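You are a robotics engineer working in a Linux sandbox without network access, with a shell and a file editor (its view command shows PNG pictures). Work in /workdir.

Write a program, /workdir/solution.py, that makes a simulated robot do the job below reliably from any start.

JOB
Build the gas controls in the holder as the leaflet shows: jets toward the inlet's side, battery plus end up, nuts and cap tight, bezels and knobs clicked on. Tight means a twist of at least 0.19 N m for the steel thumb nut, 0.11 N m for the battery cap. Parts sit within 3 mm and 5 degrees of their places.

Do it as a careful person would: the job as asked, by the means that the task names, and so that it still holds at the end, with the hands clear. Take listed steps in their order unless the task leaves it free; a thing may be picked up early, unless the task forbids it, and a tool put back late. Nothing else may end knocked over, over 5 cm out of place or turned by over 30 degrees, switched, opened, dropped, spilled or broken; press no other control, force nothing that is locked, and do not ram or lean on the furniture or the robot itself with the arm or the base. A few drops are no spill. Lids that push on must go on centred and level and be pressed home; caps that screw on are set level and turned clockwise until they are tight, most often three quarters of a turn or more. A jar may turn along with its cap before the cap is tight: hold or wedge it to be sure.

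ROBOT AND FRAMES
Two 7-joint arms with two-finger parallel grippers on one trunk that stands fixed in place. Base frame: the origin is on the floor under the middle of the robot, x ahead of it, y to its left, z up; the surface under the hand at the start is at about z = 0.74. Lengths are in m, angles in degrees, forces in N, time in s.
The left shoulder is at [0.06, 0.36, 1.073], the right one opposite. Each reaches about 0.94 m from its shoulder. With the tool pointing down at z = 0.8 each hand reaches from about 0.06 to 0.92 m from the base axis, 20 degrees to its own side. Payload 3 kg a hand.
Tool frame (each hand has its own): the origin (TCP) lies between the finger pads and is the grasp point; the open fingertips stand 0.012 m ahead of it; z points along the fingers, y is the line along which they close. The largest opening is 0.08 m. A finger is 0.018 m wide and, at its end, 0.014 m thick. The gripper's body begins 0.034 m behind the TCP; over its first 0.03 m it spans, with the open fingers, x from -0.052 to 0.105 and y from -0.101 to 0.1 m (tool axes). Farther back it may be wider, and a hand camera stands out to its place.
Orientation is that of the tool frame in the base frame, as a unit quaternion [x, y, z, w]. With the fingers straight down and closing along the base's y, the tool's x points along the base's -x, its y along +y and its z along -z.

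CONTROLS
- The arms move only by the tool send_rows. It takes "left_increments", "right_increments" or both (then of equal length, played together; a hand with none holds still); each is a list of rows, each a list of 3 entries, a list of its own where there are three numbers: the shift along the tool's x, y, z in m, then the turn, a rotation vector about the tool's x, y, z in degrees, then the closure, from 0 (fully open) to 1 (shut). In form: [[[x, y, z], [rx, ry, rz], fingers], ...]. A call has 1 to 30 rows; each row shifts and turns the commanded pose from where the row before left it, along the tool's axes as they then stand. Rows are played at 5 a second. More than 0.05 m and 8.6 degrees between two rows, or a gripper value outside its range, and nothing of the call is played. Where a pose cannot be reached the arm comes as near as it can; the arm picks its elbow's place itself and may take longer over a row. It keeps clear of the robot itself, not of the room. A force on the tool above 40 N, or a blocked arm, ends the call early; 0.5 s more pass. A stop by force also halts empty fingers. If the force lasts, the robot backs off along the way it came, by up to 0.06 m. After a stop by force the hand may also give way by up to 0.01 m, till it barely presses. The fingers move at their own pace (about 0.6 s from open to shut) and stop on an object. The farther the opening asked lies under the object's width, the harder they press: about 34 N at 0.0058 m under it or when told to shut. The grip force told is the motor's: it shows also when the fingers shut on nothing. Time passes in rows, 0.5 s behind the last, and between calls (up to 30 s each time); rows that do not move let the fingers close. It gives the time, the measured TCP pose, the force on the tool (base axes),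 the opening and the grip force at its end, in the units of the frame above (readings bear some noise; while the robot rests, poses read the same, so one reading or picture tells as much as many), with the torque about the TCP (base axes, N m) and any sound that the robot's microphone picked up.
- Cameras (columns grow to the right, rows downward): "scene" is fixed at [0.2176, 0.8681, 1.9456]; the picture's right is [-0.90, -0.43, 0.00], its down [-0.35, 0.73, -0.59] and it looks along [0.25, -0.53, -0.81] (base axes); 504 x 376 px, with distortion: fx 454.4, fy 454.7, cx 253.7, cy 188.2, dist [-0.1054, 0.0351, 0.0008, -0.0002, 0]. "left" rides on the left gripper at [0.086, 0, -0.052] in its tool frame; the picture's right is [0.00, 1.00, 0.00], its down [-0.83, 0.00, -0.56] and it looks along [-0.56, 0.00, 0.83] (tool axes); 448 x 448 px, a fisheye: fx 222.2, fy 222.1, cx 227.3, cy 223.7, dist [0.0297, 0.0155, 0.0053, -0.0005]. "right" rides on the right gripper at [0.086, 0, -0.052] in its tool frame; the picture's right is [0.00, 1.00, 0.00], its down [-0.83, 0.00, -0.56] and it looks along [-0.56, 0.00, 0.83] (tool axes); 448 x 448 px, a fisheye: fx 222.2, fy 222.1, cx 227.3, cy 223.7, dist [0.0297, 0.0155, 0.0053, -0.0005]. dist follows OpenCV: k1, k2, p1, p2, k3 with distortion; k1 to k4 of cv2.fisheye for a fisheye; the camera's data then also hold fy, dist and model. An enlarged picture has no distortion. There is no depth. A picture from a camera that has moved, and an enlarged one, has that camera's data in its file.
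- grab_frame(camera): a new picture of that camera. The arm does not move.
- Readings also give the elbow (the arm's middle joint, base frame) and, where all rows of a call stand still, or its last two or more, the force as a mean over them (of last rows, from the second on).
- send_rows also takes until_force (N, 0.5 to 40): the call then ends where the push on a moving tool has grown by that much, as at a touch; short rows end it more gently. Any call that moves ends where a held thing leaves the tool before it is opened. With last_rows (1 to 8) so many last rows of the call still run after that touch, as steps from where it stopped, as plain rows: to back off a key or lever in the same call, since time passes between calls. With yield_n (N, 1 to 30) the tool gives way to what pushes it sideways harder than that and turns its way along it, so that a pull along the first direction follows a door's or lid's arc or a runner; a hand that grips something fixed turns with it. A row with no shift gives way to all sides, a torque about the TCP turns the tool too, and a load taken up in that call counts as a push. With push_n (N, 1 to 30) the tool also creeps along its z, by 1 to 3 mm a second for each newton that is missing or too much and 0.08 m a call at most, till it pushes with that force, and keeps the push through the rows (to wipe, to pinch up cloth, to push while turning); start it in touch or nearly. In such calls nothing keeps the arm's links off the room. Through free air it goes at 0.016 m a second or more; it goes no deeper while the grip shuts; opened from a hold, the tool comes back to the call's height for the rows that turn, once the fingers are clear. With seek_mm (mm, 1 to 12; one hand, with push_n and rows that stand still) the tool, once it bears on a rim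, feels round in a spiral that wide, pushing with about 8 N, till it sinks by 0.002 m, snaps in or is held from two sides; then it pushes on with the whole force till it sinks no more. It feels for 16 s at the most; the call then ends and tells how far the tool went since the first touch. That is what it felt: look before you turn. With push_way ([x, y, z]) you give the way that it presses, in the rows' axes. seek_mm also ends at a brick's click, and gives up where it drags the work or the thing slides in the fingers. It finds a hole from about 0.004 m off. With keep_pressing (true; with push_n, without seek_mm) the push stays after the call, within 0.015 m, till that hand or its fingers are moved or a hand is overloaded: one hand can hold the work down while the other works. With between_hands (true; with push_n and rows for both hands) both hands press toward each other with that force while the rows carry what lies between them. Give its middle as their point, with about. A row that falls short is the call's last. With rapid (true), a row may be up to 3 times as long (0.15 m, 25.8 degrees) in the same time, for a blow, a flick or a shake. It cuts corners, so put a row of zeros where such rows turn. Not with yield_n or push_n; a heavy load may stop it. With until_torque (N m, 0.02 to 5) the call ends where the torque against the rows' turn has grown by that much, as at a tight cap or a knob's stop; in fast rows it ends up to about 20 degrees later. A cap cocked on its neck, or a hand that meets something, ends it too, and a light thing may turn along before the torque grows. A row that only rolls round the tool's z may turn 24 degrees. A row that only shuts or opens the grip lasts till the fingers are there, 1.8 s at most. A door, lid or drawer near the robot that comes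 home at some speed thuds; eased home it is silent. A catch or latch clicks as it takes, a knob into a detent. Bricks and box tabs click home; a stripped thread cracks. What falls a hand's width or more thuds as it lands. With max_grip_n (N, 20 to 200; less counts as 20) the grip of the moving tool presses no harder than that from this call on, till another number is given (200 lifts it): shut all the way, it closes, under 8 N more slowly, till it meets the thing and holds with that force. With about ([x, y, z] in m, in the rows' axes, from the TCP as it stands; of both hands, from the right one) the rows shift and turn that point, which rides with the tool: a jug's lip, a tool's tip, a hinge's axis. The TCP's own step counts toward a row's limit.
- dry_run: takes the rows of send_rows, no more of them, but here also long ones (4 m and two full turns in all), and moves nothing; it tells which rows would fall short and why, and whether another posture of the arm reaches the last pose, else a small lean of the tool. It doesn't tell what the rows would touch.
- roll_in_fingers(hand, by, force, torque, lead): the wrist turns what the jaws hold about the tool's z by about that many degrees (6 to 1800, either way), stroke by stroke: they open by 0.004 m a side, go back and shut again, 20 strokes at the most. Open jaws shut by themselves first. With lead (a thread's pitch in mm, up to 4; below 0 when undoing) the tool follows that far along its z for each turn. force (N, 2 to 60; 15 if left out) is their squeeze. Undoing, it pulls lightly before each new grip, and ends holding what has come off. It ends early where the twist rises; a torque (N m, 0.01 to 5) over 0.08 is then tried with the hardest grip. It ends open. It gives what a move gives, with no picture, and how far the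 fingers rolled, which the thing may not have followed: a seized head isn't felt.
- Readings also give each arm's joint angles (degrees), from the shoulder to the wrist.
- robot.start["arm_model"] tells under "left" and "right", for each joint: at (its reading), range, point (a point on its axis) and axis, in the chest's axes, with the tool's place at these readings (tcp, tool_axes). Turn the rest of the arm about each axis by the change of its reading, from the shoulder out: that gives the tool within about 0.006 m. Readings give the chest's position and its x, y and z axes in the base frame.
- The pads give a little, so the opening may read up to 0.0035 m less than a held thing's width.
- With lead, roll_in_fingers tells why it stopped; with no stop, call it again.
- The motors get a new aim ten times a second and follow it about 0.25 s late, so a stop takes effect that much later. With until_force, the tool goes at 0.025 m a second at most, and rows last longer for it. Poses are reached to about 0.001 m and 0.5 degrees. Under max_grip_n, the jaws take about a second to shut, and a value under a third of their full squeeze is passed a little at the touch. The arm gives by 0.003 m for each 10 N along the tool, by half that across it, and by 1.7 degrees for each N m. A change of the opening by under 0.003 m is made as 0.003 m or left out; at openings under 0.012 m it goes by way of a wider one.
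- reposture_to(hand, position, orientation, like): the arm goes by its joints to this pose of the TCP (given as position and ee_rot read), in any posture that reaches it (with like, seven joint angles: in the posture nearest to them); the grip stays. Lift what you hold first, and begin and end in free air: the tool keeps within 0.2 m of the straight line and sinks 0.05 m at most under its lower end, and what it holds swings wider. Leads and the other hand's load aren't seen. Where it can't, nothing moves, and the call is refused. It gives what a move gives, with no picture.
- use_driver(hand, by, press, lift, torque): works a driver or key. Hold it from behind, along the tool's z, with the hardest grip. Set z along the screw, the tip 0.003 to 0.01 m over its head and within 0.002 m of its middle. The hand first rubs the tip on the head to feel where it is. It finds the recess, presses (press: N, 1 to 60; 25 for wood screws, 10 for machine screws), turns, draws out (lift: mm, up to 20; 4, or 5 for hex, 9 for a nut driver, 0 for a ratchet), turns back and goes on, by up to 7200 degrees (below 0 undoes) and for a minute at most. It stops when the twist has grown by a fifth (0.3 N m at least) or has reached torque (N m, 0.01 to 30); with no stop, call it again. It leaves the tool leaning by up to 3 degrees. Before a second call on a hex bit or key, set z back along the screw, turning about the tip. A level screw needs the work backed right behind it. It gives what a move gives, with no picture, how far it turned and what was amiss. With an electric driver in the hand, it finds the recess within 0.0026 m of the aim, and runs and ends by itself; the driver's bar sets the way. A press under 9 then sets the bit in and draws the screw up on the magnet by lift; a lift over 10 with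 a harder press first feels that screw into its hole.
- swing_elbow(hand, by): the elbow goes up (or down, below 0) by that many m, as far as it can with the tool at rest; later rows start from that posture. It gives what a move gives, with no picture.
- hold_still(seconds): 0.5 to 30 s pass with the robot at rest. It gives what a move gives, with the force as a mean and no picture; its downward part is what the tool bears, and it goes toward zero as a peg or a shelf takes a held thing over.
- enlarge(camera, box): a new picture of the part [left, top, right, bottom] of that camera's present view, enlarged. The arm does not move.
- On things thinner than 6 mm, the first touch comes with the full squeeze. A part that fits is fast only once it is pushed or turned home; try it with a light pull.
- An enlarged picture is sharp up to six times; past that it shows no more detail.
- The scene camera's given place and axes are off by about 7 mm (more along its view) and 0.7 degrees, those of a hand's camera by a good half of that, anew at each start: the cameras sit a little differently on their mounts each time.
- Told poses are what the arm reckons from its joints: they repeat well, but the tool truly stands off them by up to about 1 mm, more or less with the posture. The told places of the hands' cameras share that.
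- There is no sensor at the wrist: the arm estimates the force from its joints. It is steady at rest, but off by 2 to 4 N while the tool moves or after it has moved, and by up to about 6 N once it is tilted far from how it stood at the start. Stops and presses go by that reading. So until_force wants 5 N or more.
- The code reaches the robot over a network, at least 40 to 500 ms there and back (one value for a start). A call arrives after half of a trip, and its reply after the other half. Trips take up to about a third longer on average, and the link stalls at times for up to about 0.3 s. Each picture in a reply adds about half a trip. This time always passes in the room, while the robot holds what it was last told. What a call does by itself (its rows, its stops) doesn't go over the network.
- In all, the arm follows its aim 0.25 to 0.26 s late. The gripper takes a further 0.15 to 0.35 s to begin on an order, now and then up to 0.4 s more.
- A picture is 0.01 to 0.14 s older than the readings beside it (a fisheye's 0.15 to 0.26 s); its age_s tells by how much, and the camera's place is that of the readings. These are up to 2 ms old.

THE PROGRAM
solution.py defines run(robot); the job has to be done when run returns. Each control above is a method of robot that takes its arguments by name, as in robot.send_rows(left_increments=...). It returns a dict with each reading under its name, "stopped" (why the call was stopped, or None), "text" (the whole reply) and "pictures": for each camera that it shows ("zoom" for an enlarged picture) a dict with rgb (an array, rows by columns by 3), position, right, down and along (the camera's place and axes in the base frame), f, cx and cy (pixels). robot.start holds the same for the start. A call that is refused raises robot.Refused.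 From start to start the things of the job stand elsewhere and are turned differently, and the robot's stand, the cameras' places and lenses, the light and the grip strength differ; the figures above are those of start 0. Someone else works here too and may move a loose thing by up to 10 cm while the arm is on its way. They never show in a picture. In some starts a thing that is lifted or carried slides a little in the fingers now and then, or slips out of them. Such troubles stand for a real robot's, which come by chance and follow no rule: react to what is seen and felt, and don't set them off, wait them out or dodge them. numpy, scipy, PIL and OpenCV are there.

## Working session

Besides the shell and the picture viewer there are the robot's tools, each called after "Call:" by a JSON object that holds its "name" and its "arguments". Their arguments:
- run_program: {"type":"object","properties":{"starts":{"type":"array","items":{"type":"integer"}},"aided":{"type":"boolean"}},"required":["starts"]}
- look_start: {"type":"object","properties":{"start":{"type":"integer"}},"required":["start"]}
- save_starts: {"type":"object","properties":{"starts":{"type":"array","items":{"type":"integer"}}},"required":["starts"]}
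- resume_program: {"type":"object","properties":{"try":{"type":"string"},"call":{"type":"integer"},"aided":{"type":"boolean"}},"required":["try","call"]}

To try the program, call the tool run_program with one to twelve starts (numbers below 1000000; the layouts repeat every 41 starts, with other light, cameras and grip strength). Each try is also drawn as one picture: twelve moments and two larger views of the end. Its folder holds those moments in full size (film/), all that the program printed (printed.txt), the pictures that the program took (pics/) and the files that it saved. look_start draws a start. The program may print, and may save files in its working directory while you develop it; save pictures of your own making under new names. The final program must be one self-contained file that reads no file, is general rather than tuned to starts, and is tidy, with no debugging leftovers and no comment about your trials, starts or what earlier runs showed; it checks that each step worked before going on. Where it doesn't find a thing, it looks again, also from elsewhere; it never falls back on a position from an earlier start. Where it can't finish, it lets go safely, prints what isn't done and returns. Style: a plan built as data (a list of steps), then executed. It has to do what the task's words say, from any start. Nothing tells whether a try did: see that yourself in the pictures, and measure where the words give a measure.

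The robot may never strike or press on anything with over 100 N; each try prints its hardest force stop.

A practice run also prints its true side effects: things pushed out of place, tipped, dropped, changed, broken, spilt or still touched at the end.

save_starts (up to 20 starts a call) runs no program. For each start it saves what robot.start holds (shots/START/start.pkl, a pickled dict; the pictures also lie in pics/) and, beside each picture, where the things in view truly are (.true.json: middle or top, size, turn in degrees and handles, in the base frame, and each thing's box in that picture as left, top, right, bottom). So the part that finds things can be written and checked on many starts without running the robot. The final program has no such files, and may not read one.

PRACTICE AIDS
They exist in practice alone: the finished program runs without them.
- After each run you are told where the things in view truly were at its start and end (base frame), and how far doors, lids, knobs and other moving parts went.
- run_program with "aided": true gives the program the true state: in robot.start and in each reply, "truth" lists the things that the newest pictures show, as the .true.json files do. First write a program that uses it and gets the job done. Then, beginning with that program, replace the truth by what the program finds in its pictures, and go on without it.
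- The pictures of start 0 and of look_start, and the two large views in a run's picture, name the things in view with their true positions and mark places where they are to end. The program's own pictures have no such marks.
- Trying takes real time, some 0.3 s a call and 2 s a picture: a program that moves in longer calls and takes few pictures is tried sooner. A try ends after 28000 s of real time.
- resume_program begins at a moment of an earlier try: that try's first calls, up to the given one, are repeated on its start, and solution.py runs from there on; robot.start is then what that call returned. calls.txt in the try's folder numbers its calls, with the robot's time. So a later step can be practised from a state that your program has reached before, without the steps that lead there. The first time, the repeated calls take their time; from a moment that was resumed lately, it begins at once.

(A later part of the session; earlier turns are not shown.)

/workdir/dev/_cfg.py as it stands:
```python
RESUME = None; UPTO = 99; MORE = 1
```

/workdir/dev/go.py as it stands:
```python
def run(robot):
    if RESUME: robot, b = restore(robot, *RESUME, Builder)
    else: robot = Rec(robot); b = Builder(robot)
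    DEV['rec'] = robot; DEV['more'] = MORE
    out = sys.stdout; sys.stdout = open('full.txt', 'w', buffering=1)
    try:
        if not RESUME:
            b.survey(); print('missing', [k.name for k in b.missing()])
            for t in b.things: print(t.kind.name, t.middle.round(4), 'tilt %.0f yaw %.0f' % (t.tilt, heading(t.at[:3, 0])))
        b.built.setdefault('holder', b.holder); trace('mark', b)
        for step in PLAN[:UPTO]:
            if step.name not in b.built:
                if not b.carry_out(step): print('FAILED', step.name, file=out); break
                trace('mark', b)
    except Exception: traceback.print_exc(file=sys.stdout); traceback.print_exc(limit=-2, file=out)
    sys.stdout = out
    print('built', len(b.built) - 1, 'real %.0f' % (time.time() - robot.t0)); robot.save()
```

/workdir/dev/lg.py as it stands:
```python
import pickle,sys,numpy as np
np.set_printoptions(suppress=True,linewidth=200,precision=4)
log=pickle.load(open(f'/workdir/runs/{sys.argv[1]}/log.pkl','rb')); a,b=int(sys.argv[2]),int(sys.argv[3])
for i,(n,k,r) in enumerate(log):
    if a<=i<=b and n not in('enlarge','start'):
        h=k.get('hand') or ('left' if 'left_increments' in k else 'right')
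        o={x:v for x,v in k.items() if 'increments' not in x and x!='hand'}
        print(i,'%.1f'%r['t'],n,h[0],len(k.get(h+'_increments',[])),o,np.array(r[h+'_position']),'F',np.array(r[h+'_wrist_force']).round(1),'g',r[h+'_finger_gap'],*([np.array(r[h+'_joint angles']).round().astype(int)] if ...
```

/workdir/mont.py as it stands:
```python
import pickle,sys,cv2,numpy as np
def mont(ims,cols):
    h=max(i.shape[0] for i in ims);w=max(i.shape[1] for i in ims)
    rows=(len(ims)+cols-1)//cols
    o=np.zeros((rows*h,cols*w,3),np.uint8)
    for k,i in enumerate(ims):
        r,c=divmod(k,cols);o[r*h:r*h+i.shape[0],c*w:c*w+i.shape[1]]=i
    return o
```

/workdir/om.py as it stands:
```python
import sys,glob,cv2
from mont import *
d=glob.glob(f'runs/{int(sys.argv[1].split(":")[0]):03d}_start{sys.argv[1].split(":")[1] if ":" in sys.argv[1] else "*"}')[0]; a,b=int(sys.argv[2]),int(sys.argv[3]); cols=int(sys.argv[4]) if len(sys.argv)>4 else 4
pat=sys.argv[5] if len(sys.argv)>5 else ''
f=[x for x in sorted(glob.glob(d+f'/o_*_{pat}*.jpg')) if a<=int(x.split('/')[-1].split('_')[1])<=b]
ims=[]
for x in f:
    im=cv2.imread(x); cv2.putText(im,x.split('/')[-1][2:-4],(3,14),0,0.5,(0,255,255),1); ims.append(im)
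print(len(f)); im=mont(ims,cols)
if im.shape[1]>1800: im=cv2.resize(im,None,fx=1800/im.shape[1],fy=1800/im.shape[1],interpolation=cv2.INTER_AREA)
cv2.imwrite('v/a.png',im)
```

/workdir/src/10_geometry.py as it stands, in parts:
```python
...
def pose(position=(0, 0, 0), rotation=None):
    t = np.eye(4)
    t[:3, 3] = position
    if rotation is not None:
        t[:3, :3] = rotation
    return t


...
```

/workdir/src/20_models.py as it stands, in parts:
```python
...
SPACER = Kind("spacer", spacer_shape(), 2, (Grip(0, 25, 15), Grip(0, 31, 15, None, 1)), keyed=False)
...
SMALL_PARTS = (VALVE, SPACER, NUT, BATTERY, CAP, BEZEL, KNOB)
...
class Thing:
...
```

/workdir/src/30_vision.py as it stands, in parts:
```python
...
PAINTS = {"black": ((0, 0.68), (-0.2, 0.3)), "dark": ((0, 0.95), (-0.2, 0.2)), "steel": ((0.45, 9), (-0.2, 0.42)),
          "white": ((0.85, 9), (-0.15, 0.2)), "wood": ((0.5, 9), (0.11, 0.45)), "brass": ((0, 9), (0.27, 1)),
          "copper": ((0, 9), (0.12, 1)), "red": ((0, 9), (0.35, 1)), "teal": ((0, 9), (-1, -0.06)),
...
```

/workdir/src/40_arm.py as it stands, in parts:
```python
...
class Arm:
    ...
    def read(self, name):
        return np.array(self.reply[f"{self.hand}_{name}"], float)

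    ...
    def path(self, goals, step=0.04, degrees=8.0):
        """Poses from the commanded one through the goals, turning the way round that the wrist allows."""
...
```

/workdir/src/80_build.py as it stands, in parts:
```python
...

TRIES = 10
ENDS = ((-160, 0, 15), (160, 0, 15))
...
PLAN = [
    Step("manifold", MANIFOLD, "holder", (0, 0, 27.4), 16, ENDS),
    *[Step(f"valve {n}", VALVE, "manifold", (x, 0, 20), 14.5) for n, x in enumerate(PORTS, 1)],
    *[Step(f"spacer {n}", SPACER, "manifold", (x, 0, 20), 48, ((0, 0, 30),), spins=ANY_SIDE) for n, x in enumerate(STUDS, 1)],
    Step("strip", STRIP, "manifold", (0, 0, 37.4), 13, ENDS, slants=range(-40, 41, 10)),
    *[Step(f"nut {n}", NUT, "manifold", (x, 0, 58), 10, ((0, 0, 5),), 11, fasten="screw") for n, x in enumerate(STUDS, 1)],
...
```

View /workdir/runs/016_start26/film.png

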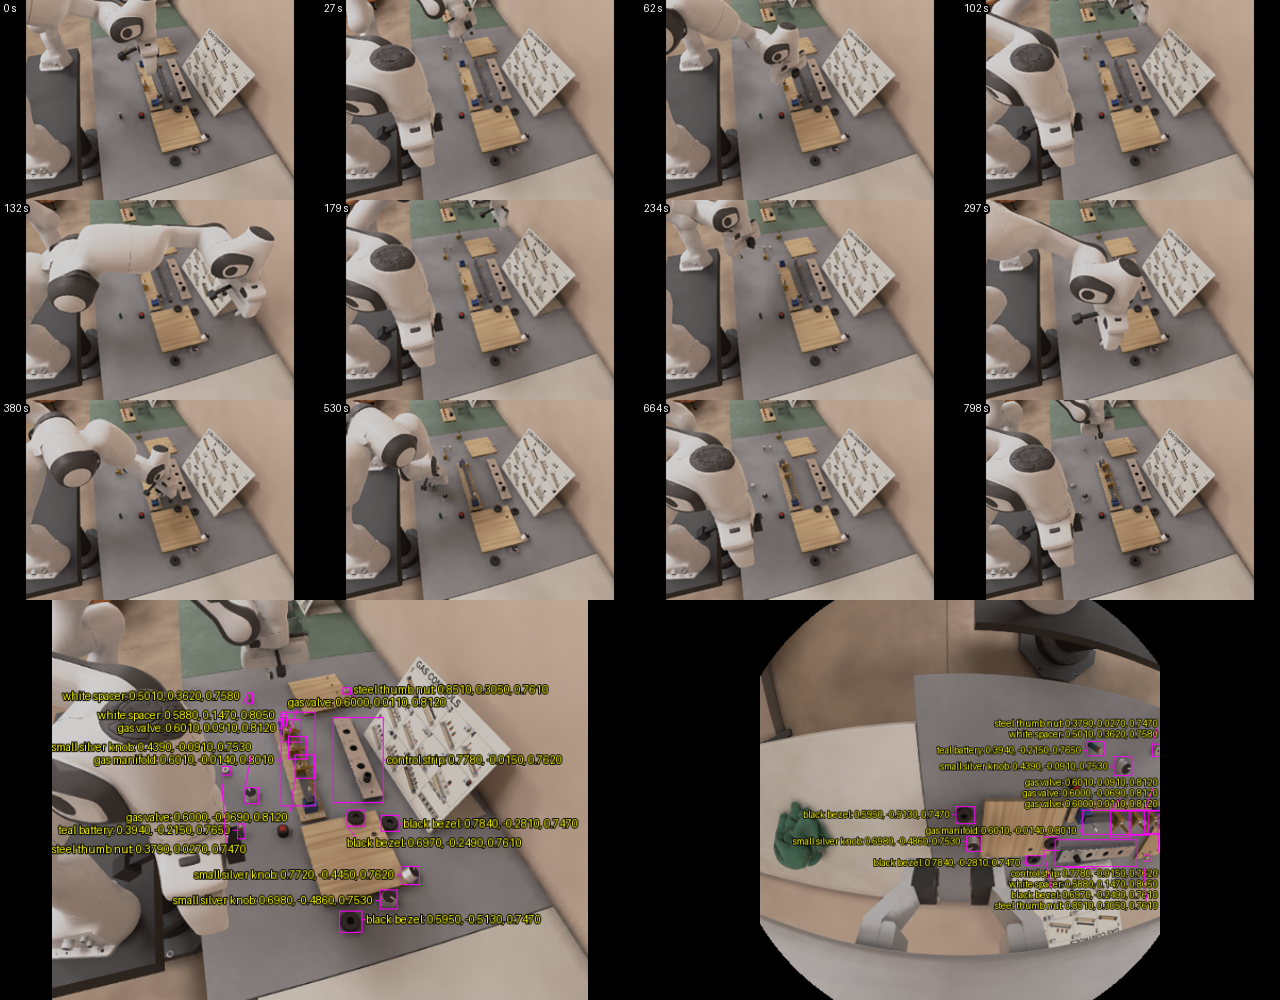

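```bash
cd /workdir && head -24 runs/016_start26/full.txt | cut -c1-150; echo ----; head -24 runs/016_start9/full.txt | cut -c1-150; grep -n "spacer" runs/016_start9/full.txt | head -1; awk '/fit spacer 1/{f=1} f' runs/016_start9/full.txt | cut -c1-200 | head -70
```

```text
missing []
holder [ 0.588  -0.0118  0.7606] tilt 0 yaw -90
board with pegs [0.7457 0.3277 0.7534] tilt 0 yaw -86
plain board [ 0.6528 -0.3464  0.7464] tilt 0 yaw -90
leaflet [ 0.9461 -0.008   0.8719] tilt 0 yaw -93
strip [ 0.7766 -0.0131  0.7617] tilt 0 yaw -93
manifold [ 0.6887 -0.0135  0.7734] tilt 0 yaw -90
valve [0.6233 0.4783 0.7791] tilt 0 yaw 124
spacer [0.5387 0.3501 0.7587] tilt 1 yaw -0
nut [0.85   0.3032 0.7607] tilt 1 yaw 161
spacer [0.8413 0.4159 0.7491] tilt 93 yaw -89
nut [0.8453 0.2304 0.7562] tilt 104 yaw 80
valve [0.4953 0.281  0.7794] tilt 0 yaw -12
nut [0.553  0.0703 0.7599] tilt 0 yaw 64
valve [ 0.5622 -0.0671  0.7906] tilt 0 yaw -172
cap [ 0.4986 -0.233   0.7516] tilt 1 yaw -1
knob [ 0.6204 -0.1496  0.7647] tilt 1 yaw -74
battery [ 0.3915 -0.2129  0.7647] tilt 0 yaw -0
bezel [ 0.7829 -0.2801  0.7443] tilt 4 yaw 180
bezel [ 0.6949 -0.2476  0.7605] tilt 3 yaw -178
knob [ 0.8948 -0.2435  0.7637] tilt 98 yaw -142
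knob [ 0.6972 -0.4843  0.7521] tilt 4 yaw 127
nut [ 0.949  -0.3122  0.7483] tilt 96 yaw 111
knob [ 0.7708 -0.4426  0.7605] tilt 34 yaw -105
----
missing ['spacer']
holder [0.54   0.1374 0.7609] tilt 0 yaw -90
board with pegs [0.6088 0.4636 0.7536] tilt 0 yaw -87
plain board [ 0.6048 -0.1979  0.7466] tilt 0 yaw -90
leaflet [0.9628 0.1221 0.8721] tilt 0 yaw -90
strip [0.7478 0.1439 0.7619] tilt 0 yaw -92
manifold [0.6236 0.1132 0.7736] tilt 0 yaw -92
valve [0.6067 0.5066 0.7924] tilt 0 yaw -20
valve [0.6322 0.6508 0.7782] tilt 0 yaw 30
spacer [0.7631 0.4389 0.7586] tilt 0 yaw -62
valve [0.7676 0.3663 0.7792] tilt 0 yaw 7
nut [0.5362 0.1592 0.7599] tilt 2 yaw -176
nut [0.4761 0.4113 0.7476] tilt 2 yaw -163
knob [ 0.4404 -0.0651  0.753 ] tilt 1 yaw -103
knob [0.4473 0.0104 0.7534] tilt 1 yaw -120
bezel [0.4917 0.0981 0.7505] tilt 19 yaw 122
knob [ 0.5144 -0.1061  0.7672] tilt 4 yaw 84
cap [ 0.4894 -0.0447  0.7585] tilt 25 yaw 116
bezel [ 0.7532 -0.1579  0.7475] tilt 1 yaw 0
battery [ 0.6312 -0.3628  0.7652] tilt 1 yaw -0
bezel [ 0.4452 -0.2312  0.747 ] tilt 2 yaw -121
MARK 125 t 254
== 125 relocate nut right cost 2.5 from [0.536 0.159 0.76 ] tilt 2 hold [ 0.  0. 15.] slant 0.0 yaw 94 lean 2 -> [0.36  0.177 0.755] yaw 60 lean 0
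129 measure nut [0.5367 0.1596 0.7594] tilt 4.1 sup 0.64 like 0.97 [-0.03 -0.91 -0.46] mm [-4.39 -3.57  1.77] deg
1:missing ['spacer']
== 289 fit spacer 1 left cost 0.7 from [0.763 0.439 0.759] tilt 0 hold [ 0.  0. 25.] slant 0 yaw -2 lean 0 -> [0.54  0.297 0.812] yaw 90 lean 0
293 aim [ 0.24 -0.62  0.24] mm [0. 0. 0.] deg sup 0.69
297 measure spacer [0.763  0.4382 0.7581] tilt 0.4 sup 0.81 like 0.86 [ 0.45 -0.44 -0.53] mm [-0.    0.19  0.03] deg
301 grasp left err [-0.34 -0.2  -0.36] mm [-0.12 -0.11  0.22] deg
306 load gap 14.1 sup 0.74 d [-1.46  0.17  0.94] [ 0.12  0.57 -3.76]
310 entry at [-0.45 -0.38 48.86] F [1.3 0.1 1. ] T [ 0.12  0.11 -0.07] gap 0.0141 []
312 p7 at [-0.15 -0.58  0.26] F [1.2 1.2 1.5] T [-0.13 -0.01  0.  ] gap 0.0141 ['stop 5 (left hand): forc']
318 measure spacer [0.5389 0.2971 0.8049] tilt 0.4 sup 0.88 like 0.52 [-0.36  0.35 -0.04] mm [ 0.4  -0.18  0.23] deg
spacer 1: it is not seen in its place
MARK 358 t 713
== 358 fit spacer 1 left cost 0.7 from [0.744 0.474 0.758] tilt 1 hold [ 0.  0. 25.] slant 0 yaw 15 lean 1 -> [0.539 0.297 0.812] yaw 90 lean 0
363 aim [ 0.15  0.04 -0.01] mm [0. 0. 0.] deg sup 0.59
367 measure spacer [0.744  0.4742 0.7577] tilt 0.3 sup 0.79 like 0.66 [-0.35  0.01 -0.38] mm [0.55 0.11 0.14] deg
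371 grasp left err [-0.29  0.3   0.37] mm [ 0.33  0.16 -0.07] deg
376 load gap 14.4 sup 0.74 d [-1.57  0.16  0.59] [-0.    0.75  0.39]
380 entry at [ 0.1   0.75 48.66] F [0.  0.3 0.7] T [ 0.2   0.05 -0.01] gap 0.0144 []
381 p7 at [ 0.5   0.25 35.86] F [1.  0.6 1.2] T [0.11 0.09 0.04] gap 0.0144 ['stop 12 (left hand): for']
382 seek at [ 1.1  -1.75 35.96] F [0.8 1.3 0.5] T [-0.07  0.26  0.11] gap 0.0144 ['the left tool went since', 'stop 5 (left hand): it s']
384 p10 at [ 1.5  -1.95 36.06] F [0.4 1.  1.4] T [0.08 0.07 0.17] gap 0.0144 ['stop 6 (left hand): forc']
spacer 1: it does not go in
394 measure spacer [0.7441 0.4744 0.7579] tilt 0.3 sup 0.78 like 0.68 [ 0.33  0.27 -0.12] mm [ 0.07 -0.33  0.01] deg
== 394 fit spacer 1 left cost 0.6 from [0.744 0.474 0.758] tilt 0 hold [ 0.  0. 25.] slant 0 yaw 16 lean 0 -> [0.539 0.297 0.812] yaw 90 lean 0
398 aim [ 0.5  -0.14 -0.08] mm [0. 0. 0.] deg sup 0.58
402 measure spacer [0.7442 0.4744 0.7577] tilt 0.3 sup 0.79 like 0.64 [ 0.32  0.05 -0.15] mm [ 0.06 -0.3  -0.1 ] deg
406 grasp left err [-0.23  0.45 -0.28] mm [-0.49  0.16 -0.22] deg
411 load gap 14.4 sup 0.72 d [-1.35  0.14  0.37] [ 0.51  0.73 -7.45]
415 entry at [ 0.09  0.04 49.  ] F [ 1.  -0.3  0.3] T [ 0.14  0.13 -0.01] gap 0.0144 []
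416 p7 at [ 0.39 -0.46 35.9 ] F [1.3 0.3 1.1] T [0.17 0.23 0.06] gap 0.0144 ['stop 12 (left hand): for']
417 seek at [ 0.09  1.94 35.6 ] F [ 0.6 -2.   1.5] T [0.08 0.16 0.03] gap 0.0144 ['the left tool went since', 'stop 5 (left hand): it s']
419 p10 at [ 0.39  1.74 35.7 ] F [ 0.3 -0.4  0.7] T [0.14 0.2  0.05] gap 0.0144 ['stop 6 (left hand): forc']
spacer 1: it does not go in
429 measure spacer [0.743  0.475  0.7578] tilt 0.4 sup 0.79 like 0.69 [-0.07 -0.74 -0.2 ] mm [-0.12 -0.38 -0.04] deg
== 429 fit spacer 1 left cost 0.6 from [0.743 0.475 0.758] tilt 0 hold [ 0.  0. 25.] slant 0 yaw 16 lean 0 -> [0.539 0.297 0.812] yaw 90 lean 0
433 aim [-1.26 -0.33  0.4 ] mm [0. 0. 0.] deg sup 0.57
437 measure spacer [0.7431 0.4749 0.7578] tilt 0.4 sup 0.76 like 0.81 [ 0.24 -0.17  0.05] mm [-0.2  -0.35 -2.71] deg
441 grasp left err [ 0.24 -0.28 -0.35] mm [0.33 0.15 0.14] deg
446 load gap 14.4 sup 0.74 d [-1.19  0.15  0.55] [ 0.    0.69 -0.5 ]
450 entry at [ 0.14  0.29 49.15] F [0.7 1.4 1.4] T [-0.04  0.12  0.06] gap 0.0144 []
451 p7 at [ 0.64 -0.01 35.45] F [0.9 1.8 1.4] T [-0.09  0.15  0.08] gap 0.0144 ['stop 12 (left hand): for']
452 seek at [ 2.64 -2.31 35.75] F [0.2 3.1 0.2] T [-0.02  0.27  0.  ] gap 0.0144 ['the left tool went since', 'stop 5 (left hand): it s']
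454 p10 at [ 2.94 -2.11 35.75] F [0.1 1.6 1.3] T [-0.04  0.18  0.06] gap 0.0144 ['stop 6 (left hand): forc']
spacer 1: it does not go in
464 measure spacer [0.7441 0.4743 0.7578] tilt 0.3 sup 0.79 like 0.86 [ 0.37  0.37 -0.22] mm [-0.09 -0.31 -0.3 ] deg
== 464 fit spacer 1 left cost 0.7 from [0.744 0.474 0.758] tilt 0 hold [ 0.  0. 25.] slant 0 yaw 12 lean 0 -> [0.539 0.298 0.812] yaw 90 lean 0
468 aim [ 1.18  0.3  -0.81] mm [0. 0. 0.] deg sup 0.44
472 measure spacer [0.7442 0.4744 0.7575] tilt 0.3 sup 0.81 like 0.76 [ 0.21  0.13 -0.27] mm [-0.04 -0.29 -1.85] deg
476 grasp left err [-0.16 -0.06 -0.47] mm [ 0.12 -0.1  -0.31] deg
481 load gap 14.4 sup 0.71 d [-1.04  0.13  0.35] [ 0.21  1.2  -5.99]
485 entry at [ 0.52 -0.   49.01] F [ 0.6 -0.6  1.7] T [0.17 0.2  0.09] gap 0.0144 []
486 p7 at [ 0.52 -0.   36.01] F [ 1.8 -1.2  2.1] T [0.15 0.39 0.13] gap 0.0144 ['stop 12 (left hand): for']
487 seek at [ 0.72 -1.   36.01] F [-0.1  2.   1.4] T [ 0.12  0.09 -0.03] gap 0.0144 ['the left tool went since', 'stop 5 (left hand): it s']
489 p10 at [ 1.22 -0.7  36.01] F [-0.1  1.9  1.4] T [ 0.14  0.06 -0.1 ] gap 0.0144 ['stop 6 (left hand): forc']
spacer 1: it does not go in
499 measure spacer [0.744  0.4733 0.7576] tilt 0.3 sup 0.81 like 0.82 [ 0.14  0.18 -0.44] mm [-0.01 -0.27 -0.01] deg
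== 499 fit spacer 1 left cost 0.6 from [0.744 0.473 0.758] tilt 0 hold [ 0.  0. 25.] slant 0 yaw 11 lean 0 -> [0.539 0.297 0.811] yaw 90 lean 0
503 aim [0.25 0.15 0.33] mm [0. 0. 0.] deg sup 0.55
507 measure spacer [0.7446 0.4736 0.7571] tilt 0.2 sup 0.81 like 0.82 [ 0.6   0.38 -0.42] mm [ 0.11 -0.23 -0.  ] deg
511 grasp left err [ 0.43 -0.62 -0.4 ] mm [-0.12  0.1  -0.25] deg
516 load gap 14.4 sup 0.74 d [-0.61  0.15 -0.01] [ 0.    0.76 -1.04]
520 entry at [-0.56 -0.63 48.96] F [1.5 0.3 1.2] T [0.14 0.11 0.03] gap 0.0144 []
521 p7 at [ 0.14 -0.33 35.46] F [-0.5  0.9  1.3] T [ 0.05 -0.13  0.07] gap 0.0144 ['stop 13 (left hand): for']
522 seek at [-1.86  2.77 35.56] F [ 1.8 -2.3  0.6] T [-0.04 -0.14 -0.09] gap 0.0144 ['the left tool went since', 'stop 5 (left hand): it s']
524 p10 at [-1.16  2.47 35.26] F [ 0.5 -0.5  0.6] T [ 0.06 -0.09 -0.04] gap 0.0144 ['stop 6 (left hand): forc']
spacer 1: it does not go in
534 measure spacer [0.7434 0.4745 0.7575] tilt 0.3 sup 0.79 like 0.75 [-0.44 -0.2  -0.52] mm [-0.15 -0.3   0.7 ] deg
== 534 fit spacer 1 left cost 0.6 from [0.743 0.475 0.757] tilt 0 hold [ 0.  0. 25.] slant 0 yaw 12 lean 0 -> [0.539 0.296 0.812] yaw 90 lean 0
538 aim [-1.15 -0.77  0.43] mm [0. 0. 0.] deg sup 0.54
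542 measure spacer [0.7433 0.4746 0.7577] tilt 0.3 sup 0.80 like 0.88 [-0.05  0.1   0.23] mm [ 0.15 -0.29 -0.01] deg
546 grasp left err [-0.25  0.46 -0.27] mm [0.32 0.26 0.13] deg
551 load gap 14.4 sup 0.72 d [-1.18  0.18  0.32] [-0.01  0.63  1.8 ]
```

```bash
cd /workdir && grep MARK runs/016_start26/full.txt | tail -12 | head -3 && python3 - <<'E'
import re
s=open('dev/go.py').read()
s=s.replace("    out = sys.stdout;","    if RESUME and os.path.exists('/workdir/dev/fix.py'): exec(open('/workdir/dev/fix.py').read(), globals(), locals())\n    out = sys.stdout;")
open('dev/go.py','w').write(s)
open('dev/fix.py','w').write('''
if RESUME == ('016_start26', 363):
    b.things = [t for t in b.things if not (t.kind in SMALL_PARTS and t.loose and t.tilt > 80)]
    b.things.append(Thing(SPACER, pose((0.501, 0.362, 0.74))))
''')
s=open('src/80_build.py').read()
s=s.replace("TRIES = 10","TRIES = 4")
open('src/80_build.py','w').write(s)
s=open('src/30_vision.py').read()
s=s.replace('"white": ((0.85, 9), (-0.15, 0.2))','"white": ((0.6, 9), (-0.15, 0.25))')
open('src/30_vision.py','w').write(s)
E
./mkgo "('016_start26',363)" 99 1
```

```text
MARK 329 t 646
MARK 363 t 706
MARK 363 t 708
1854 solution.py
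```

Call:
{"name": "resume_program", "arguments": {"try": "016_start26", "call": 363}}

```text
start 26: the program ran to its end; ended at 2059 s after 389 calls; force stops 0; side effects: none; picture: runs/017_start26/film.png
truly, at the start (base frame, m): gas manifold middle [0.691, -0.013, 0.774], turned -90.0 degrees; control strip middle [0.778, -0.015, 0.762], turned -93.0 degrees; gas valve middle [0.496, 0.282, 0.779], turned -11.0 degrees; gas valve middle [0.625, 0.479, 0.779], turned 124.0 degrees; gas valve middle [0.565, -0.068, 0.791], turned -172.0 degrees; white spacer middle [0.541, 0.35, 0.758], turned 95.0 degrees; white spacer middle [0.501, 0.362, 0.758], turned 49.0 degrees; teal battery middle [0.394, -0.215, 0.765], turned 57.0 degrees; black bezel middle [0.697, -0.249, 0.761], turned 74.0 degrees; small silver knob middle [0.623, -0.15, 0.765], turned -76.0 degrees; black bezel middle [0.784, -0.281, 0.747], turned 81.0 degrees; small silver knob middle [0.772, -0.445, 0.762], turned -105.0 degrees; black bezel middle [0.595, -0.513, 0.747], turned -120.0 degrees; small silver knob middle [0.698, -0.486, 0.753], turned 127.0 degrees; steel thumb nut middle [0.851, 0.305, 0.761], turned 81.0 degrees; steel thumb nut middle [0.555, 0.071, 0.759], turned -58.0 degrees
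truly, at the end (base frame, m): gas manifold middle [0.601, -0.012, 0.801], turned -90.0 degrees; control strip middle [0.588, -0.012, 0.827], turned -90.0 degrees; gas valve middle [0.601, 0.012, 0.812], turned -90.0 degrees; gas valve middle [0.601, -0.068, 0.812], turned -90.0 degrees; gas valve middle [0.601, 0.093, 0.812], turned -90.0 degrees; white spacer middle [0.588, 0.148, 0.805], turned -174.0 degrees; white spacer middle [0.588, -0.173, 0.805], turned -44.0 degrees; black bezel middle [0.588, 0.013, 0.828], turned 165.0 degrees; small silver knob middle [0.439, -0.091, 0.753], turned -75.0 degrees; black bezel middle [0.784, -0.281, 0.747], turned 81.0 degrees; small silver knob middle [0.772, -0.445, 0.762], turned -105.0 degrees; black bezel middle [0.588, 0.093, 0.828], turned -12.0 degrees; small silver knob middle [0.698, -0.486, 0.753], turned 127.0 degrees; steel thumb nut middle [0.589, -0.172, 0.833], turned -8.0 degrees; steel thumb nut middle [0.589, 0.148, 0.833], turned 0.0 degrees; battery cap middle [0.588, -0.126, 0.855], turned 139.0 degrees
FAILED bezel 3
built 13 real 1564
```

```bash
cd /workdir && cut -c1-420 runs/017_start26/full.txt | awk '/fit strip/{f=1} f' | grep -v "grasp " | head -120
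```

```text
== 392 fit strip right cost 3.2 from [ 0.777 -0.013  0.762] tilt 0 hold [114.   0.  34.] slant 0 yaw -3 lean 0 -> [ 0.588 -0.128  0.839] yaw -0 lean 0
404 aim [-1.79 -1.8  -0.69] mm [-0.    0.    0.26] deg sup 0.48
408 measure strip [ 0.7769 -0.0135  0.764 ] tilt 0.5 sup 0.62 like 0.97 [0.28 0.51 2.31] mm [ 0.43  0.23 -0.02] deg
418 load gap 22.3 sup 0.63 d [-0.32  0.55  0.97] [0.24 0.11 0.06]
422 load gap 22.3 sup 0.73 d [ 0.15 -0.09  0.27] [ 0.02  0.08 -0.08]
426 entry at [-0.25 -0.17 13.86] F [ 0.6  0.2 -0.9] T [-0.28  0.23  0.07] gap 0.0223 []
427 p7 at [ 0.05 -0.37  1.46] F [1.  0.2 0.6] T [-0.22  0.26 -0.06] gap 0.0223 ['stop 11 (right hand): fo']
433 measure strip [ 0.5865 -0.0116  0.8278] tilt 0.3 sup 0.69 like 0.99 [-0.15 -0.19  1.31] mm [ 0.28  0.02 -0.04] deg
433 placed strip [-0.15 -0.26  1.3 ] mm [-0.   -0.   -0.05] deg
MARK 433 t 113
== 433 fit nut 1 right cost 3.4 from [0.378 0.028 0.748] tilt 4 hold [ 0.   0.  17.5] slant 0 yaw 29 lean 4 -> [0.587 0.148 0.842] yaw 90 lean 0
439 aim [-0.48  0.18 -0.67] mm [0. 0. 0.] deg sup 0.39
443 measure nut [0.3784 0.0275 0.7476] tilt 4.1 sup 0.65 like 0.96 [-0.68 -0.1  -0.68] mm [ 1.19  2.6  -0.42] deg
452 load gap 24.2 sup 0.81 d [ 0.33  0.69 -1.07] [-0.96  4.05 36.01]
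456 entry at [ 0.49  0.09 11.7 ] F [2.4 0.  2.6] T [-0.01  0.38  0.07] gap 0.0242 []
457 p7 at [ 0.59 -0.31 11.4 ] F [ 3.  -0.1  2.9] T [-0.01  0.47  0.01] gap 0.0242 ['stop 4 (right hand): for']
458 seek at [-0.31  0.99  8.3 ] F [-2.2 -1.5  2.7] T [0.21 0.26 0.04] gap 0.0238 ['the right tool went sinc', 'stop 5 (right hand): it ']
460 p10 at [-0.01  0.89  8.3 ] F [-0.6 -1.1  1.2] T [0.07 0.24 0.2 ] gap 0.0238 ['stop 7 (right hand): for']
461 roll at [ 3.19 -3.11  6.6 ] F [ 1.1 -0.2  1. ] T [ 0.08  0.32 -0.09] gap 0.0379 ['fingers rolled: 720.0', 'strokes: 5']
463 roll at [ 2.55 -2.62  4.  ] F [ 0.6 -0.2  1.9] T [0.02 0.25 0.05] gap 0.0379 ['fingers rolled: 720.0', 'strokes: 5']
465 roll at [ 2.73 -3.14  1.28] F [ 2.  -0.2  1.6] T [0.06 0.14 0.06] gap 0.038 ['fingers rolled: 720.0', 'strokes: 5']
467 roll at [ 1.6  -2.27  1.17] F [0.8 0.5 1.9] T [ 0.08  0.12 -0.07] gap 0.0378 ['fingers rolled: 651.0', 'strokes: 6', 'stopped: the twist at the wrist rose to the torque asked for']
474 measure nut [0.5866 0.148  0.8336] tilt 0.9 sup 0.67 like 0.96 [0.49 0.63 1.99] mm [-0.79 -0.52  0.07] deg
474 placed nut 1 [ 0.86 -0.35  1.98] mm [ -0.    -0.   -89.93] deg
MARK 474 t 432
== 474 fit nut 2 left cost 3.4 from [0.85  0.303 0.761] tilt 1 hold [ 0.   0.  17.5] slant 0 yaw -19 lean 1 -> [ 0.587 -0.171  0.842] yaw -90 lean 0
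479 aim [2.2  1.44 1.03] mm [0. 0. 0.] deg sup 0.64
483 measure nut [0.8498 0.3036 0.7623] tilt 1.0 sup 0.77 like 0.98 [ 0.44 -0.51  1.62] mm [-1.   -1.   -0.24] deg
492 load gap 23.8 sup 0.77 d [-0.1   0.33  0.1 ] [-0.67  0.58 -7.13]
496 entry at [-0.26 -0.42 10.89] F [-2.2  0.4 -0.9] T [-0.03 -0.29 -0.04] gap 0.0238 []
497 p7 at [-0.16 -0.02  7.39] F [-2.3  1.7  0.6] T [-0.12 -0.23 -0.06] gap 0.0238 ['stop 4 (left hand): forc']
498 roll at [-0.56 -0.52  4.99] F [-1.   0.6 -1.4] T [-0.06 -0.19  0.03] gap 0.0378 ['fingers rolled: 720.0', 'strokes: 6']
500 roll at [-0.97 -0.23  3.09] F [-2.6 -0.5 -0.9] T [ 0.04 -0.42 -0.01] gap 0.0378 ['fingers rolled: 720.0', 'strokes: 6']
502 roll at [-0.35 -0.57  0.76] F [-1.6  0.6  0.1] T [-0.14 -0.19 -0.01] gap 0.0378 ['fingers rolled: 720.0', 'strokes: 6']
504 roll at [-0.79 -0.66  0.45] F [-2.6  0.9 -0.2] T [-0.12 -0.3   0.07] gap 0.0379 ['fingers rolled: 11.0', 'strokes: 2', 'stopped: the twist at the wrist rose to the torque asked for']
511 measure nut [ 0.5879 -0.1729  0.8335] tilt 0.5 sup 0.73 like 0.97 [0.56 0.48 0.95] mm [ 0.21 -0.49  0.35] deg
511 placed nut 2 [-0.41 -0.43  0.93] mm [   0.      0.   -179.66] deg
MARK 511 t 677
== 511 fit battery left cost 3.4 from [ 0.391 -0.213  0.765] tilt 0 hold [ 0.  0. 42.] slant 0 yaw -60 lean 0 -> [ 0.586 -0.126  0.849] yaw -90 lean 0
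515 aim [ 0.95  0.71 -1.26] mm [0. 0. 0.] deg sup 0.74
519 measure battery [ 0.3933 -0.2146  0.7651] tilt 0.4 sup 0.79 like 0.81 [ 1.95 -1.74  0.41] mm [-0.2  -0.31 -0.38] deg
528 load gap 13.3 sup 0.74 d [-0.09  0.27 -0.64] [-0.11 -1.52 -2.15]
532 entry at [-0.05  0.08 44.15] F [-1.8 -1.2  0.4] T [ 0.17 -0.2   0.08] gap 0.0133 []
533 p7 at [ 0.55 -0.02 14.45] F [-2.1  0.4 -0.1] T [-0.06 -0.31 -0.03] gap 0.0133 ['stop 24 (left hand): for']
534 seek at [-1.55 -0.22 14.45] F [ 2.6 -2.6  4.3] T [-0.01 -0.31 -0.09] gap 0.0133 ['the left tool went since']
536 p10 at [-1.75  0.68 14.75] F [ 1.  -1.6 -0.7] T [-0.01 -0.21 -0.03] gap 0.0133 ['stop 6 (left hand): forc']
battery: it does not go in
546 measure battery [ 0.3923 -0.214   0.7655] tilt 0.3 sup 0.79 like 0.81 [0.13 0.21 0.32] mm [-0.26  0.04 -0.02] deg
== 546 fit battery left cost 3.4 from [ 0.392 -0.214  0.766] tilt 0 hold [ 0.  0. 42.] slant 0 yaw -61 lean 0 -> [ 0.587 -0.127  0.848] yaw -90 lean 0
550 aim [0.08 0.32 0.39] mm [0. 0. 0.] deg sup 0.74
554 measure battery [ 0.3923 -0.214   0.7655] tilt 0.1 sup 0.79 like 0.81 [-0.07  0.01 -0.03] mm [ 0.12  0.06 -0.  ] deg
563 load gap 13.3 sup 0.75 d [ 0.02  0.1  -0.04] [ 0.06 -1.76  4.39]
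567 entry at [-0.61 -0.44 44.09] F [-2.2  0.2  0.3] T [-0.01 -0.23 -0.03] gap 0.0133 []
568 p7 at [-0.21 -0.34 14.09] F [-0.7 -0.2  0.7] T [ 0.04 -0.13 -0.01] gap 0.0133 ['stop 24 (left hand): for']
569 seek at [-0.31  0.76 14.49] F [0.9 3.2 6.1] T [-0.01 -0.1   0.1 ] gap 0.0133 ['the left tool went since']
571 p10 at [-0.71  0.36 14.59] F [-1.4  1.1 -2.1] T [-0.02 -0.31  0.2 ] gap 0.0133 ['stop 6 (left hand): forc']
battery: it does not go in
581 measure battery [ 0.3912 -0.2152  0.7654] tilt 0.4 sup 0.79 like 0.81 [ 0.5  -0.11  0.22] mm [-0.3  -0.21 -0.44] deg
== 581 fit battery left cost 3.4 from [ 0.391 -0.215  0.765] tilt 0 hold [ 0.  0. 42.] slant 0 yaw -61 lean 0 -> [ 0.587 -0.127  0.849] yaw -90 lean 0
585 aim [-0.56 -0.04 -0.18] mm [0. 0. 0.] deg sup 0.76
589 measure battery [ 0.3911 -0.215   0.765 ] tilt 0.3 sup 0.83 like 0.81 [-0.19  0.27 -0.39] mm [ 0.14  0.28 -0.5 ] deg
598 load gap 13.3 sup 0.74 d [-0.09  0.26 -0.1 ] [-0.   -1.34 -0.36]
602 entry at [ 0.24 -0.3  44.2 ] F [-1.4  0.   0. ] T [ 0.03 -0.24  0.08] gap 0.0133 []
603 p7 at [ 0.44 -0.3  13.8 ] F [-1.5  0.5  0.3] T [-0.01 -0.14  0.17] gap 0.0133 ['stop 25 (left hand): for']
609 measure battery [ 0.5879 -0.1265  0.8348] tilt 0.5 sup 0.84 like 0.65 [ 0.87 -0.2   3.24] mm [-0.11 -0.51  0.02] deg
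609 placed battery [0.31 0.34 3.24] mm [ 0.   -0.   60.02] deg
MARK 609 t 980
== 609 fit cap right cost 1.8 from [ 0.499 -0.233  0.752] tilt 1 hold [ 0.   0.  17.5] slant 0 yaw 14 lean 1 -> [ 0.587 -0.126  0.848] yaw 90 lean 0
614 aim [-0.69 -1.    0.7 ] mm [0. 0. 0.] deg sup 0.65
618 measure cap [ 0.4994 -0.2332  0.7532] tilt 0.7 sup 0.59 like 0.98 [ 0.82 -0.43  1.55] mm [-1.12 -0.2  -2.55] deg
627 load gap 29.3 sup 0.63 d [-0.82  0.52  0.09] [-0.04  0.16  1.85]
631 entry at [ 0.54 -0.44 21.48] F [ 1.7 -0.2  1.8] T [ 0.07 -0.05 -0.12] gap 0.0293 []
632 p7 at [ 0.24 -0.24 14.38] F [ 0.9 -0.2  4. ] T [ 0.03  0.04 -0.13] gap 0.0293 ['stop 8 (right hand): for']
633 roll at [ 0.64 -0.74 10.38] F [ 0.8 -1.   1.8] T [ 0.18  0.3  -0.06] gap 0.0454 ['fingers rolled: 677.0', 'strokes: 6', 'stopped: the twist at the wrist rose to the torque asked for']
640 measure cap [ 0.5861 -0.1252  0.8554] tilt 0.4 sup 0.52 like 0.99 [ 0.09  0.24 11.26] mm [-0.31 -0.29 -1.48] deg
640 placed cap [-0.09 -0.33 11.25] mm [  0.    -0.   163.52] deg
MARK 640 t 1083
== 640 fit bezel 1 right cost 4.7 from [ 0.592 -0.512  0.747] tilt 0 hold [ 0.   0.  16.5] slant 0 yaw -22 lean 0 -> [0.587 0.094 0.836] yaw 90 lean 0
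644 aim [-0.51 -0.3   0.14] mm [0. 0. 0.] deg sup 0.76
649 measure bezel [ 0.594  -0.5118  0.7468] tilt 1.1 sup 0.48 like 1.00 [-1.78  1.66 -0.04] mm [ 0.71 -1.02  0.65] deg
658 load gap 46.6 sup 0.70 d [ 0.01  0.58 -0.24] [-0.    0.26  0.57]
662 entry at [-0.04  0.31  7.75] F [ 0.7 -0.9  2.1] T [ 0.1   0.18 -0.03] gap 0.0466 []
663 p7 at [0.26 0.71 6.45] F [ 3.3 -0.3  5.8] T [ 0.24  0.22 -0.09] gap 0.0466 []
664 seek at [0.36 0.11 2.65] F [ 0.  -2.7  3.1] T [ 0.18  0.08 -0.06] gap 0.0458 ['the right tool went sinc', 'stop 5 (right hand): it ']
666 p10 at [0.56 0.11 2.75] F [ 0.2 -1.3  2.1] T [ 0.18  0.25 -0.02] gap 0.0458 []
670 touch at [ 0.56 -0.17  3.85] F [1.9 0.1 3.9] T [-0.06  0.15 -0.08] gap 0.0199 ['stop 15 (right hand): fo']
671 p12 at [0.76 0.13 3.85] F [ 0.8 -0.7  4.4] T [ 0.01  0.14 -0.09] gap 0.0199 ["stop 8 (right hand): force's line, as far along as the tool got"]
672 p20 at [ 0.46 -0.07  2.75] F [ 0.8 -0.3  4.3] T [ 0.06  0.14 -0.21] gap 0.0199 ['heard: snap', "stop 12 (right hand): force's line, as far along as the tool got"]
673 p30 at [ 0.36 -0.17  2.65] F [ 0.  -1.4  4.4] T [ 0.15  0.17 -0.1 ] gap 0.0199 ["stop 16 (right hand): force's line, as far along as the tool got"]
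679 measure bezel [0.5863 0.0943 0.828 ] tilt 1.7 sup 0.41 like 0.93 [0.04 0.36 1.18] mm [ 1.66 -0.49 -1.68] deg
679 placed bezel 1 [-0.03 -0.    1.47] mm [ 0.   -0.   73.29] deg
MARK 679 t 1193
== 679 fit bezel 2 right cost 4.9 from [ 0.695 -0.248  0.76 ] tilt 3 hold [ 0.   0.  16.5] slant 0 yaw 2 lean 3 -> [0.586 0.014 0.836] yaw 90 lean 0
683 aim [ 0.03  0.42 -0.19] mm [0. 0. 0.] deg sup 0.80
687 measure bezel [ 0.6957 -0.2476  0.7618] tilt 0.5 sup 0.47 like 0.95 [-0.77 -0.21  1.39] mm [-2.85  0.52  2.79] deg
696 load gap 46.6 sup 0.60 d [0.02 0.57 0.03] [-0.    0.25  4.3 ]
700 entry at [0.08 0.21 7.91] F [ 0.7 -0.8  3. ] T [ 0.11  0.23 -0.12] gap 0.0466 []
701 p7 at [0.38 0.01 6.71] F [ 1.  -1.   3.2] T [ 0.17  0.18 -0.01] gap 0.0466 ['stop 3 (right hand): for']
702 seek at [-0.82 -1.79  3.31] F [3.8 1.4 2.5] T [-0.12  0.27 -0.08] gap 0.0458 ['the right tool went sinc', 'stop 5 (right hand): it ']
704 p10 at [-0.92 -2.59  5.51] F [ 0.4 -0.7  4.2] T [ 0.14  0.12 -0.05] gap 0.0458 []
bezel 2: it does not go in
714 measure bezel [ 0.6956 -0.2472  0.7611] tilt 0.3 sup 0.41 like 0.96 [-0.09 -0.36 -0.41] mm [ 0.37  0.22 -2.46] deg
== 714 fit bezel 2 right cost 4.6 from [ 0.696 -0.247  0.761] tilt 0 hold [ 0.   0.  16.5] slant 0 yaw 3 lean 0 -> [0.587 0.014 0.836] yaw 90 lean 0
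718 aim [ 1.06 -0.44  0.14] mm [0. 0. 0.] deg sup 0.76
722 measure bezel [ 0.6956 -0.247   0.7608] tilt 0.5 sup 0.44 like 0.94 [-0.14 -0.11 -0.27] mm [ 0.37  0.3  -0.38] deg
731 load gap 45.8 sup 0.66 d [-0.08  0.57 -0.73] [-0.    0.15  0.34]
735 entry at [-0.26  0.21  7.9 ] F [ 0.9 -0.1  4.4] T [ 0.    0.26 -0.1 ] gap 0.0458 []
736 p7 at [0.04 0.31 6.1 ] F [-0.6 -0.2  8.1] T [ 0.03  0.16 -0.11] gap 0.0458 []
737 seek at [0.74 0.61 2.8 ] F [ 1.3 -3.   2.7] T [ 0.3   0.28 -0.08] gap 0.0458 ['the right tool went sinc', 'stop 5 (right hand): it ']
739 p10 at [0.74 0.61 3.5 ] F [ 1.8 -2.3  2. ] T [ 0.12  0.33 -0.12] gap 0.0458 []
743 touch at [0.24 0.92 3.66] F [ 2.8 -0.7  2.8] T [0.12 0.36 0.1 ] gap 0.0199 ['stop 15 (right hand): fo']
744 p12 at [0.74 0.82 3.76] F [ 2.1 -1.4  2.7] T [0.24 0.26 0.  ] gap 0.0199 ["stop 8 (right hand): force's line, as far along as the tool got"]
745 p20 at [0.24 1.02 2.56] F [ 2.2 -0.9  2. ] T [ 0.09  0.35 -0.02] gap 0.0199 ['heard: snap', "stop 13 (right hand): force's line, as far along as the tool got"]
746 p30 at [0.24 0.22 2.36] F [ 2.4 -1.7  2.6] T [ 0.21  0.33 -0.15] gap 0.0199 ["stop 17 (right hand): force's line, as far along as the tool got"]
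752 measure bezel [0.5863 0.0143 0.8282] tilt 1.3 sup 0.43 like 0.93 [-1.31  0.13  1.43] mm [ 0.56  1.2  -1.24] deg
752 placed bezel 2 [-1.02  0.03  1.68] mm [ 0.   -0.   -1.25] deg
MARK 752 t 1392
bezel 3: no way to take a bezel was found
MARK 752 t 1437
bezel 3: no way to take a bezel was found
```

View /workdir/runs/017_start26/film.png

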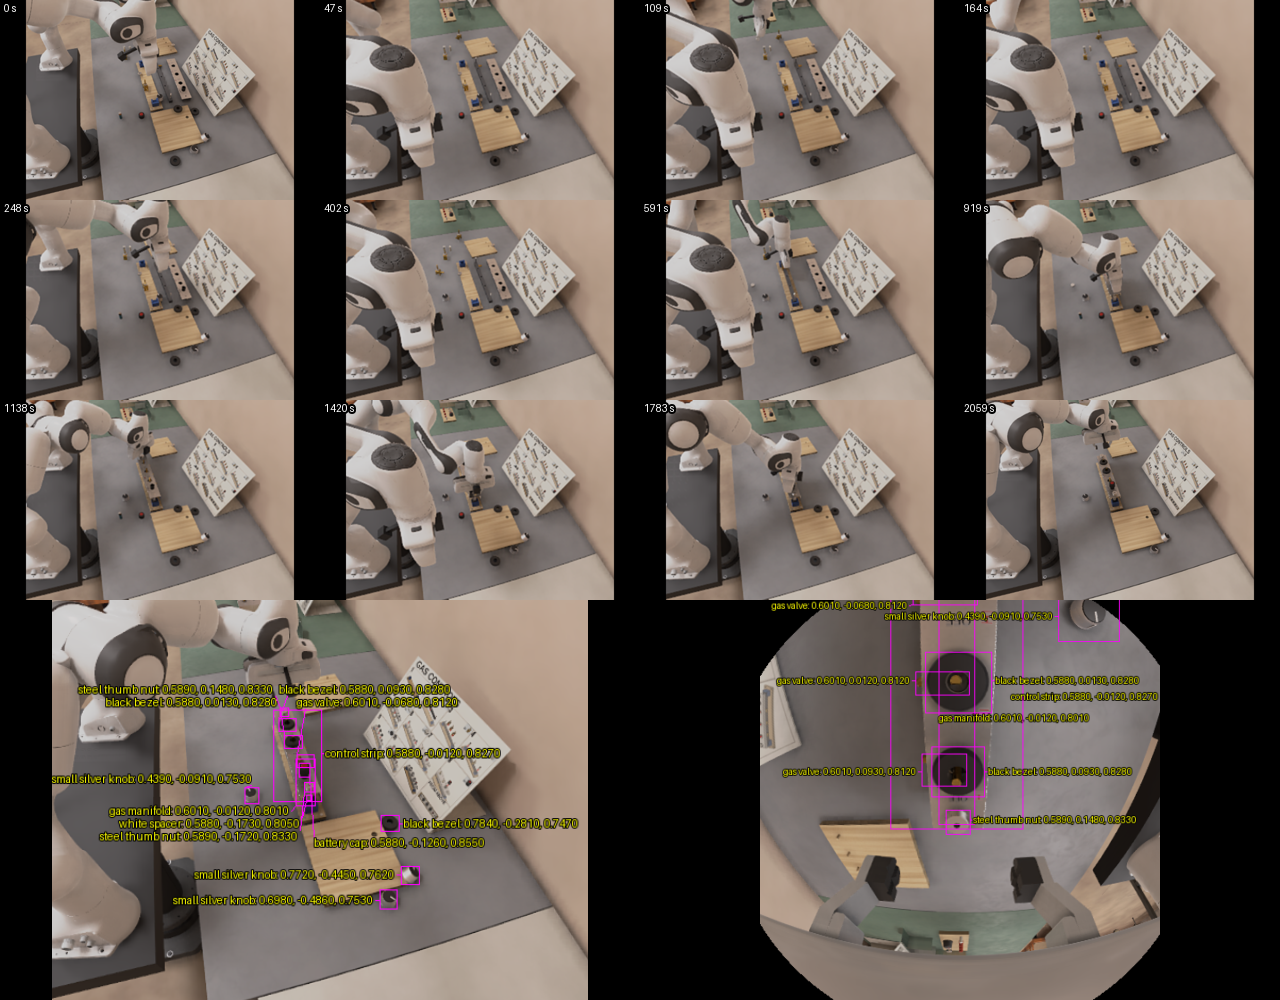

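```bash
cd /workdir
cat > dev/fix.py <<'E'
if RESUME == ('016_start26', 363):
    b.things = [t for t in b.things if not (t.kind in SMALL_PARTS and t.loose and t.tilt > 80)]
    b.things.append(Thing(SPACER, pose((0.501, 0.362, 0.74))))
    PLAN[:] = PLAN[-3:]
E
./mkgo "('016_start26',363)" 99 1; ./py dev/lg.py 017_start26 497 504 t | cut -c1-200 | grep -v "^left_\|^right_\|^chest\|^t:"; ./py om.py 17 452 641 6 r; 
```

```text
1854 solution.py
497 1267.7 send_rows l 11 {'until_force': 7} [ 0.588  -0.1737  0.8495] F [-2.3  1.7  0.6] g 0.0238 stopped in row 4 (left hand): the force on the tool changed by as much as was asked; the commanded po
left joints allow a turn about the tool's z of: [180.0, -180.0]
stopped in row 4 (left hand): the force on the tool changed by as much as was asked; the commanded pose now lies on the row's line, as far along as the tool got
498 1317.9 roll_in_fingers l 0 {'by': 720, 'force': 20, 'torque': 0.26, 'lead': 1.5} [ 0.5876 -0.1742  0.8471] F [-1.   0.6 -1.4] g 0.0378  t: 1317.9
fingers rolled: 720.0
strokes: 6
500 1369.2 roll_in_fingers l 0 {'by': 720, 'force': 20, 'torque': 0.26, 'lead': 1.5} [ 0.5872 -0.1739  0.8452] F [-2.6 -0.5 -0.9] g 0.0378  t: 1369.2
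fingers rolled: 720.0
strokes: 6
502 1420.5 roll_in_fingers l 0 {'by': 720, 'force': 20, 'torque': 0.26, 'lead': 1.5} [ 0.5878 -0.1742  0.8429] F [-1.6  0.6  0.1] g 0.0378  t: 1420.5
fingers rolled: 720.0
strokes: 6
504 1433.8 roll_in_fingers l 0 {'by': 720, 'force': 20, 'torque': 0.26, 'lead': 1.5} [ 0.5874 -0.1743  0.8426] F [-2.6  0.9 -0.2] g 0.0379 the twist at the wrist rose to the torque asked for t: 1433.8
fingers rolled: 11.0
strokes: 2
stopped: the twist at the wrist rose to the torque asked for
9
```

Call:
{"name": "resume_program", "arguments": {"try": "016_start26", "call": 363}}

```text
start 26: the program ran to its end; ended at 1039 s after 115 calls; force stops 0; side effects: none; picture: runs/018_start26/film.png
truly, at the start (base frame, m): gas manifold middle [0.691, -0.013, 0.774], turned -90.0 degrees; control strip middle [0.778, -0.015, 0.762], turned -93.0 degrees; gas valve middle [0.496, 0.282, 0.779], turned -11.0 degrees; gas valve middle [0.625, 0.479, 0.779], turned 124.0 degrees; gas valve middle [0.565, -0.068, 0.791], turned -172.0 degrees; white spacer middle [0.541, 0.35, 0.758], turned 95.0 degrees; white spacer middle [0.501, 0.362, 0.758], turned 49.0 degrees; teal battery middle [0.394, -0.215, 0.765], turned 57.0 degrees; black bezel middle [0.697, -0.249, 0.761], turned 74.0 degrees; small silver knob middle [0.623, -0.15, 0.765], turned -76.0 degrees; black bezel middle [0.784, -0.281, 0.747], turned 81.0 degrees; small silver knob middle [0.772, -0.445, 0.762], turned -105.0 degrees; black bezel middle [0.595, -0.513, 0.747], turned -120.0 degrees; small silver knob middle [0.698, -0.486, 0.753], turned 127.0 degrees; steel thumb nut middle [0.851, 0.305, 0.761], turned 81.0 degrees; steel thumb nut middle [0.555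, 0.071, 0.759], turned -58.0 degrees
truly, at the end (base frame, m): gas manifold middle [0.601, -0.013, 0.801], turned -90.0 degrees; control strip middle [0.778, -0.015, 0.762], turned -93.0 degrees; gas valve middle [0.6, 0.011, 0.812], turned -90.0 degrees; gas valve middle [0.6, -0.068, 0.812], turned -89.0 degrees; gas valve middle [0.601, 0.092, 0.812], turned -91.0 degrees; white spacer middle [0.588, 0.147, 0.805], turned -174.0 degrees; white spacer middle [0.501, 0.362, 0.758], turned 49.0 degrees; teal battery middle [0.394, -0.215, 0.765], turned 57.0 degrees; black bezel middle [0.697, -0.249, 0.761], turned 74.0 degrees; small silver knob middle [0.589, 0.092, 0.85], turned -90.0 degrees; black bezel middle [0.784, -0.281, 0.747], turned 81.0 degrees; small silver knob middle [0.588, -0.068, 0.85], turned -88.0 degrees; black bezel middle [0.595, -0.513, 0.747], turned -120.0 degrees; small silver knob middle [0.588, 0.012, 0.85], turned -92.0 degrees; steel thumb nut middle [0.851, 0.305, 0.761], turned 81.0 degrees; steel thumb nut middle [0.379, 0.027, 0.747], turned -2.0 degrees
built 8 real 221
```

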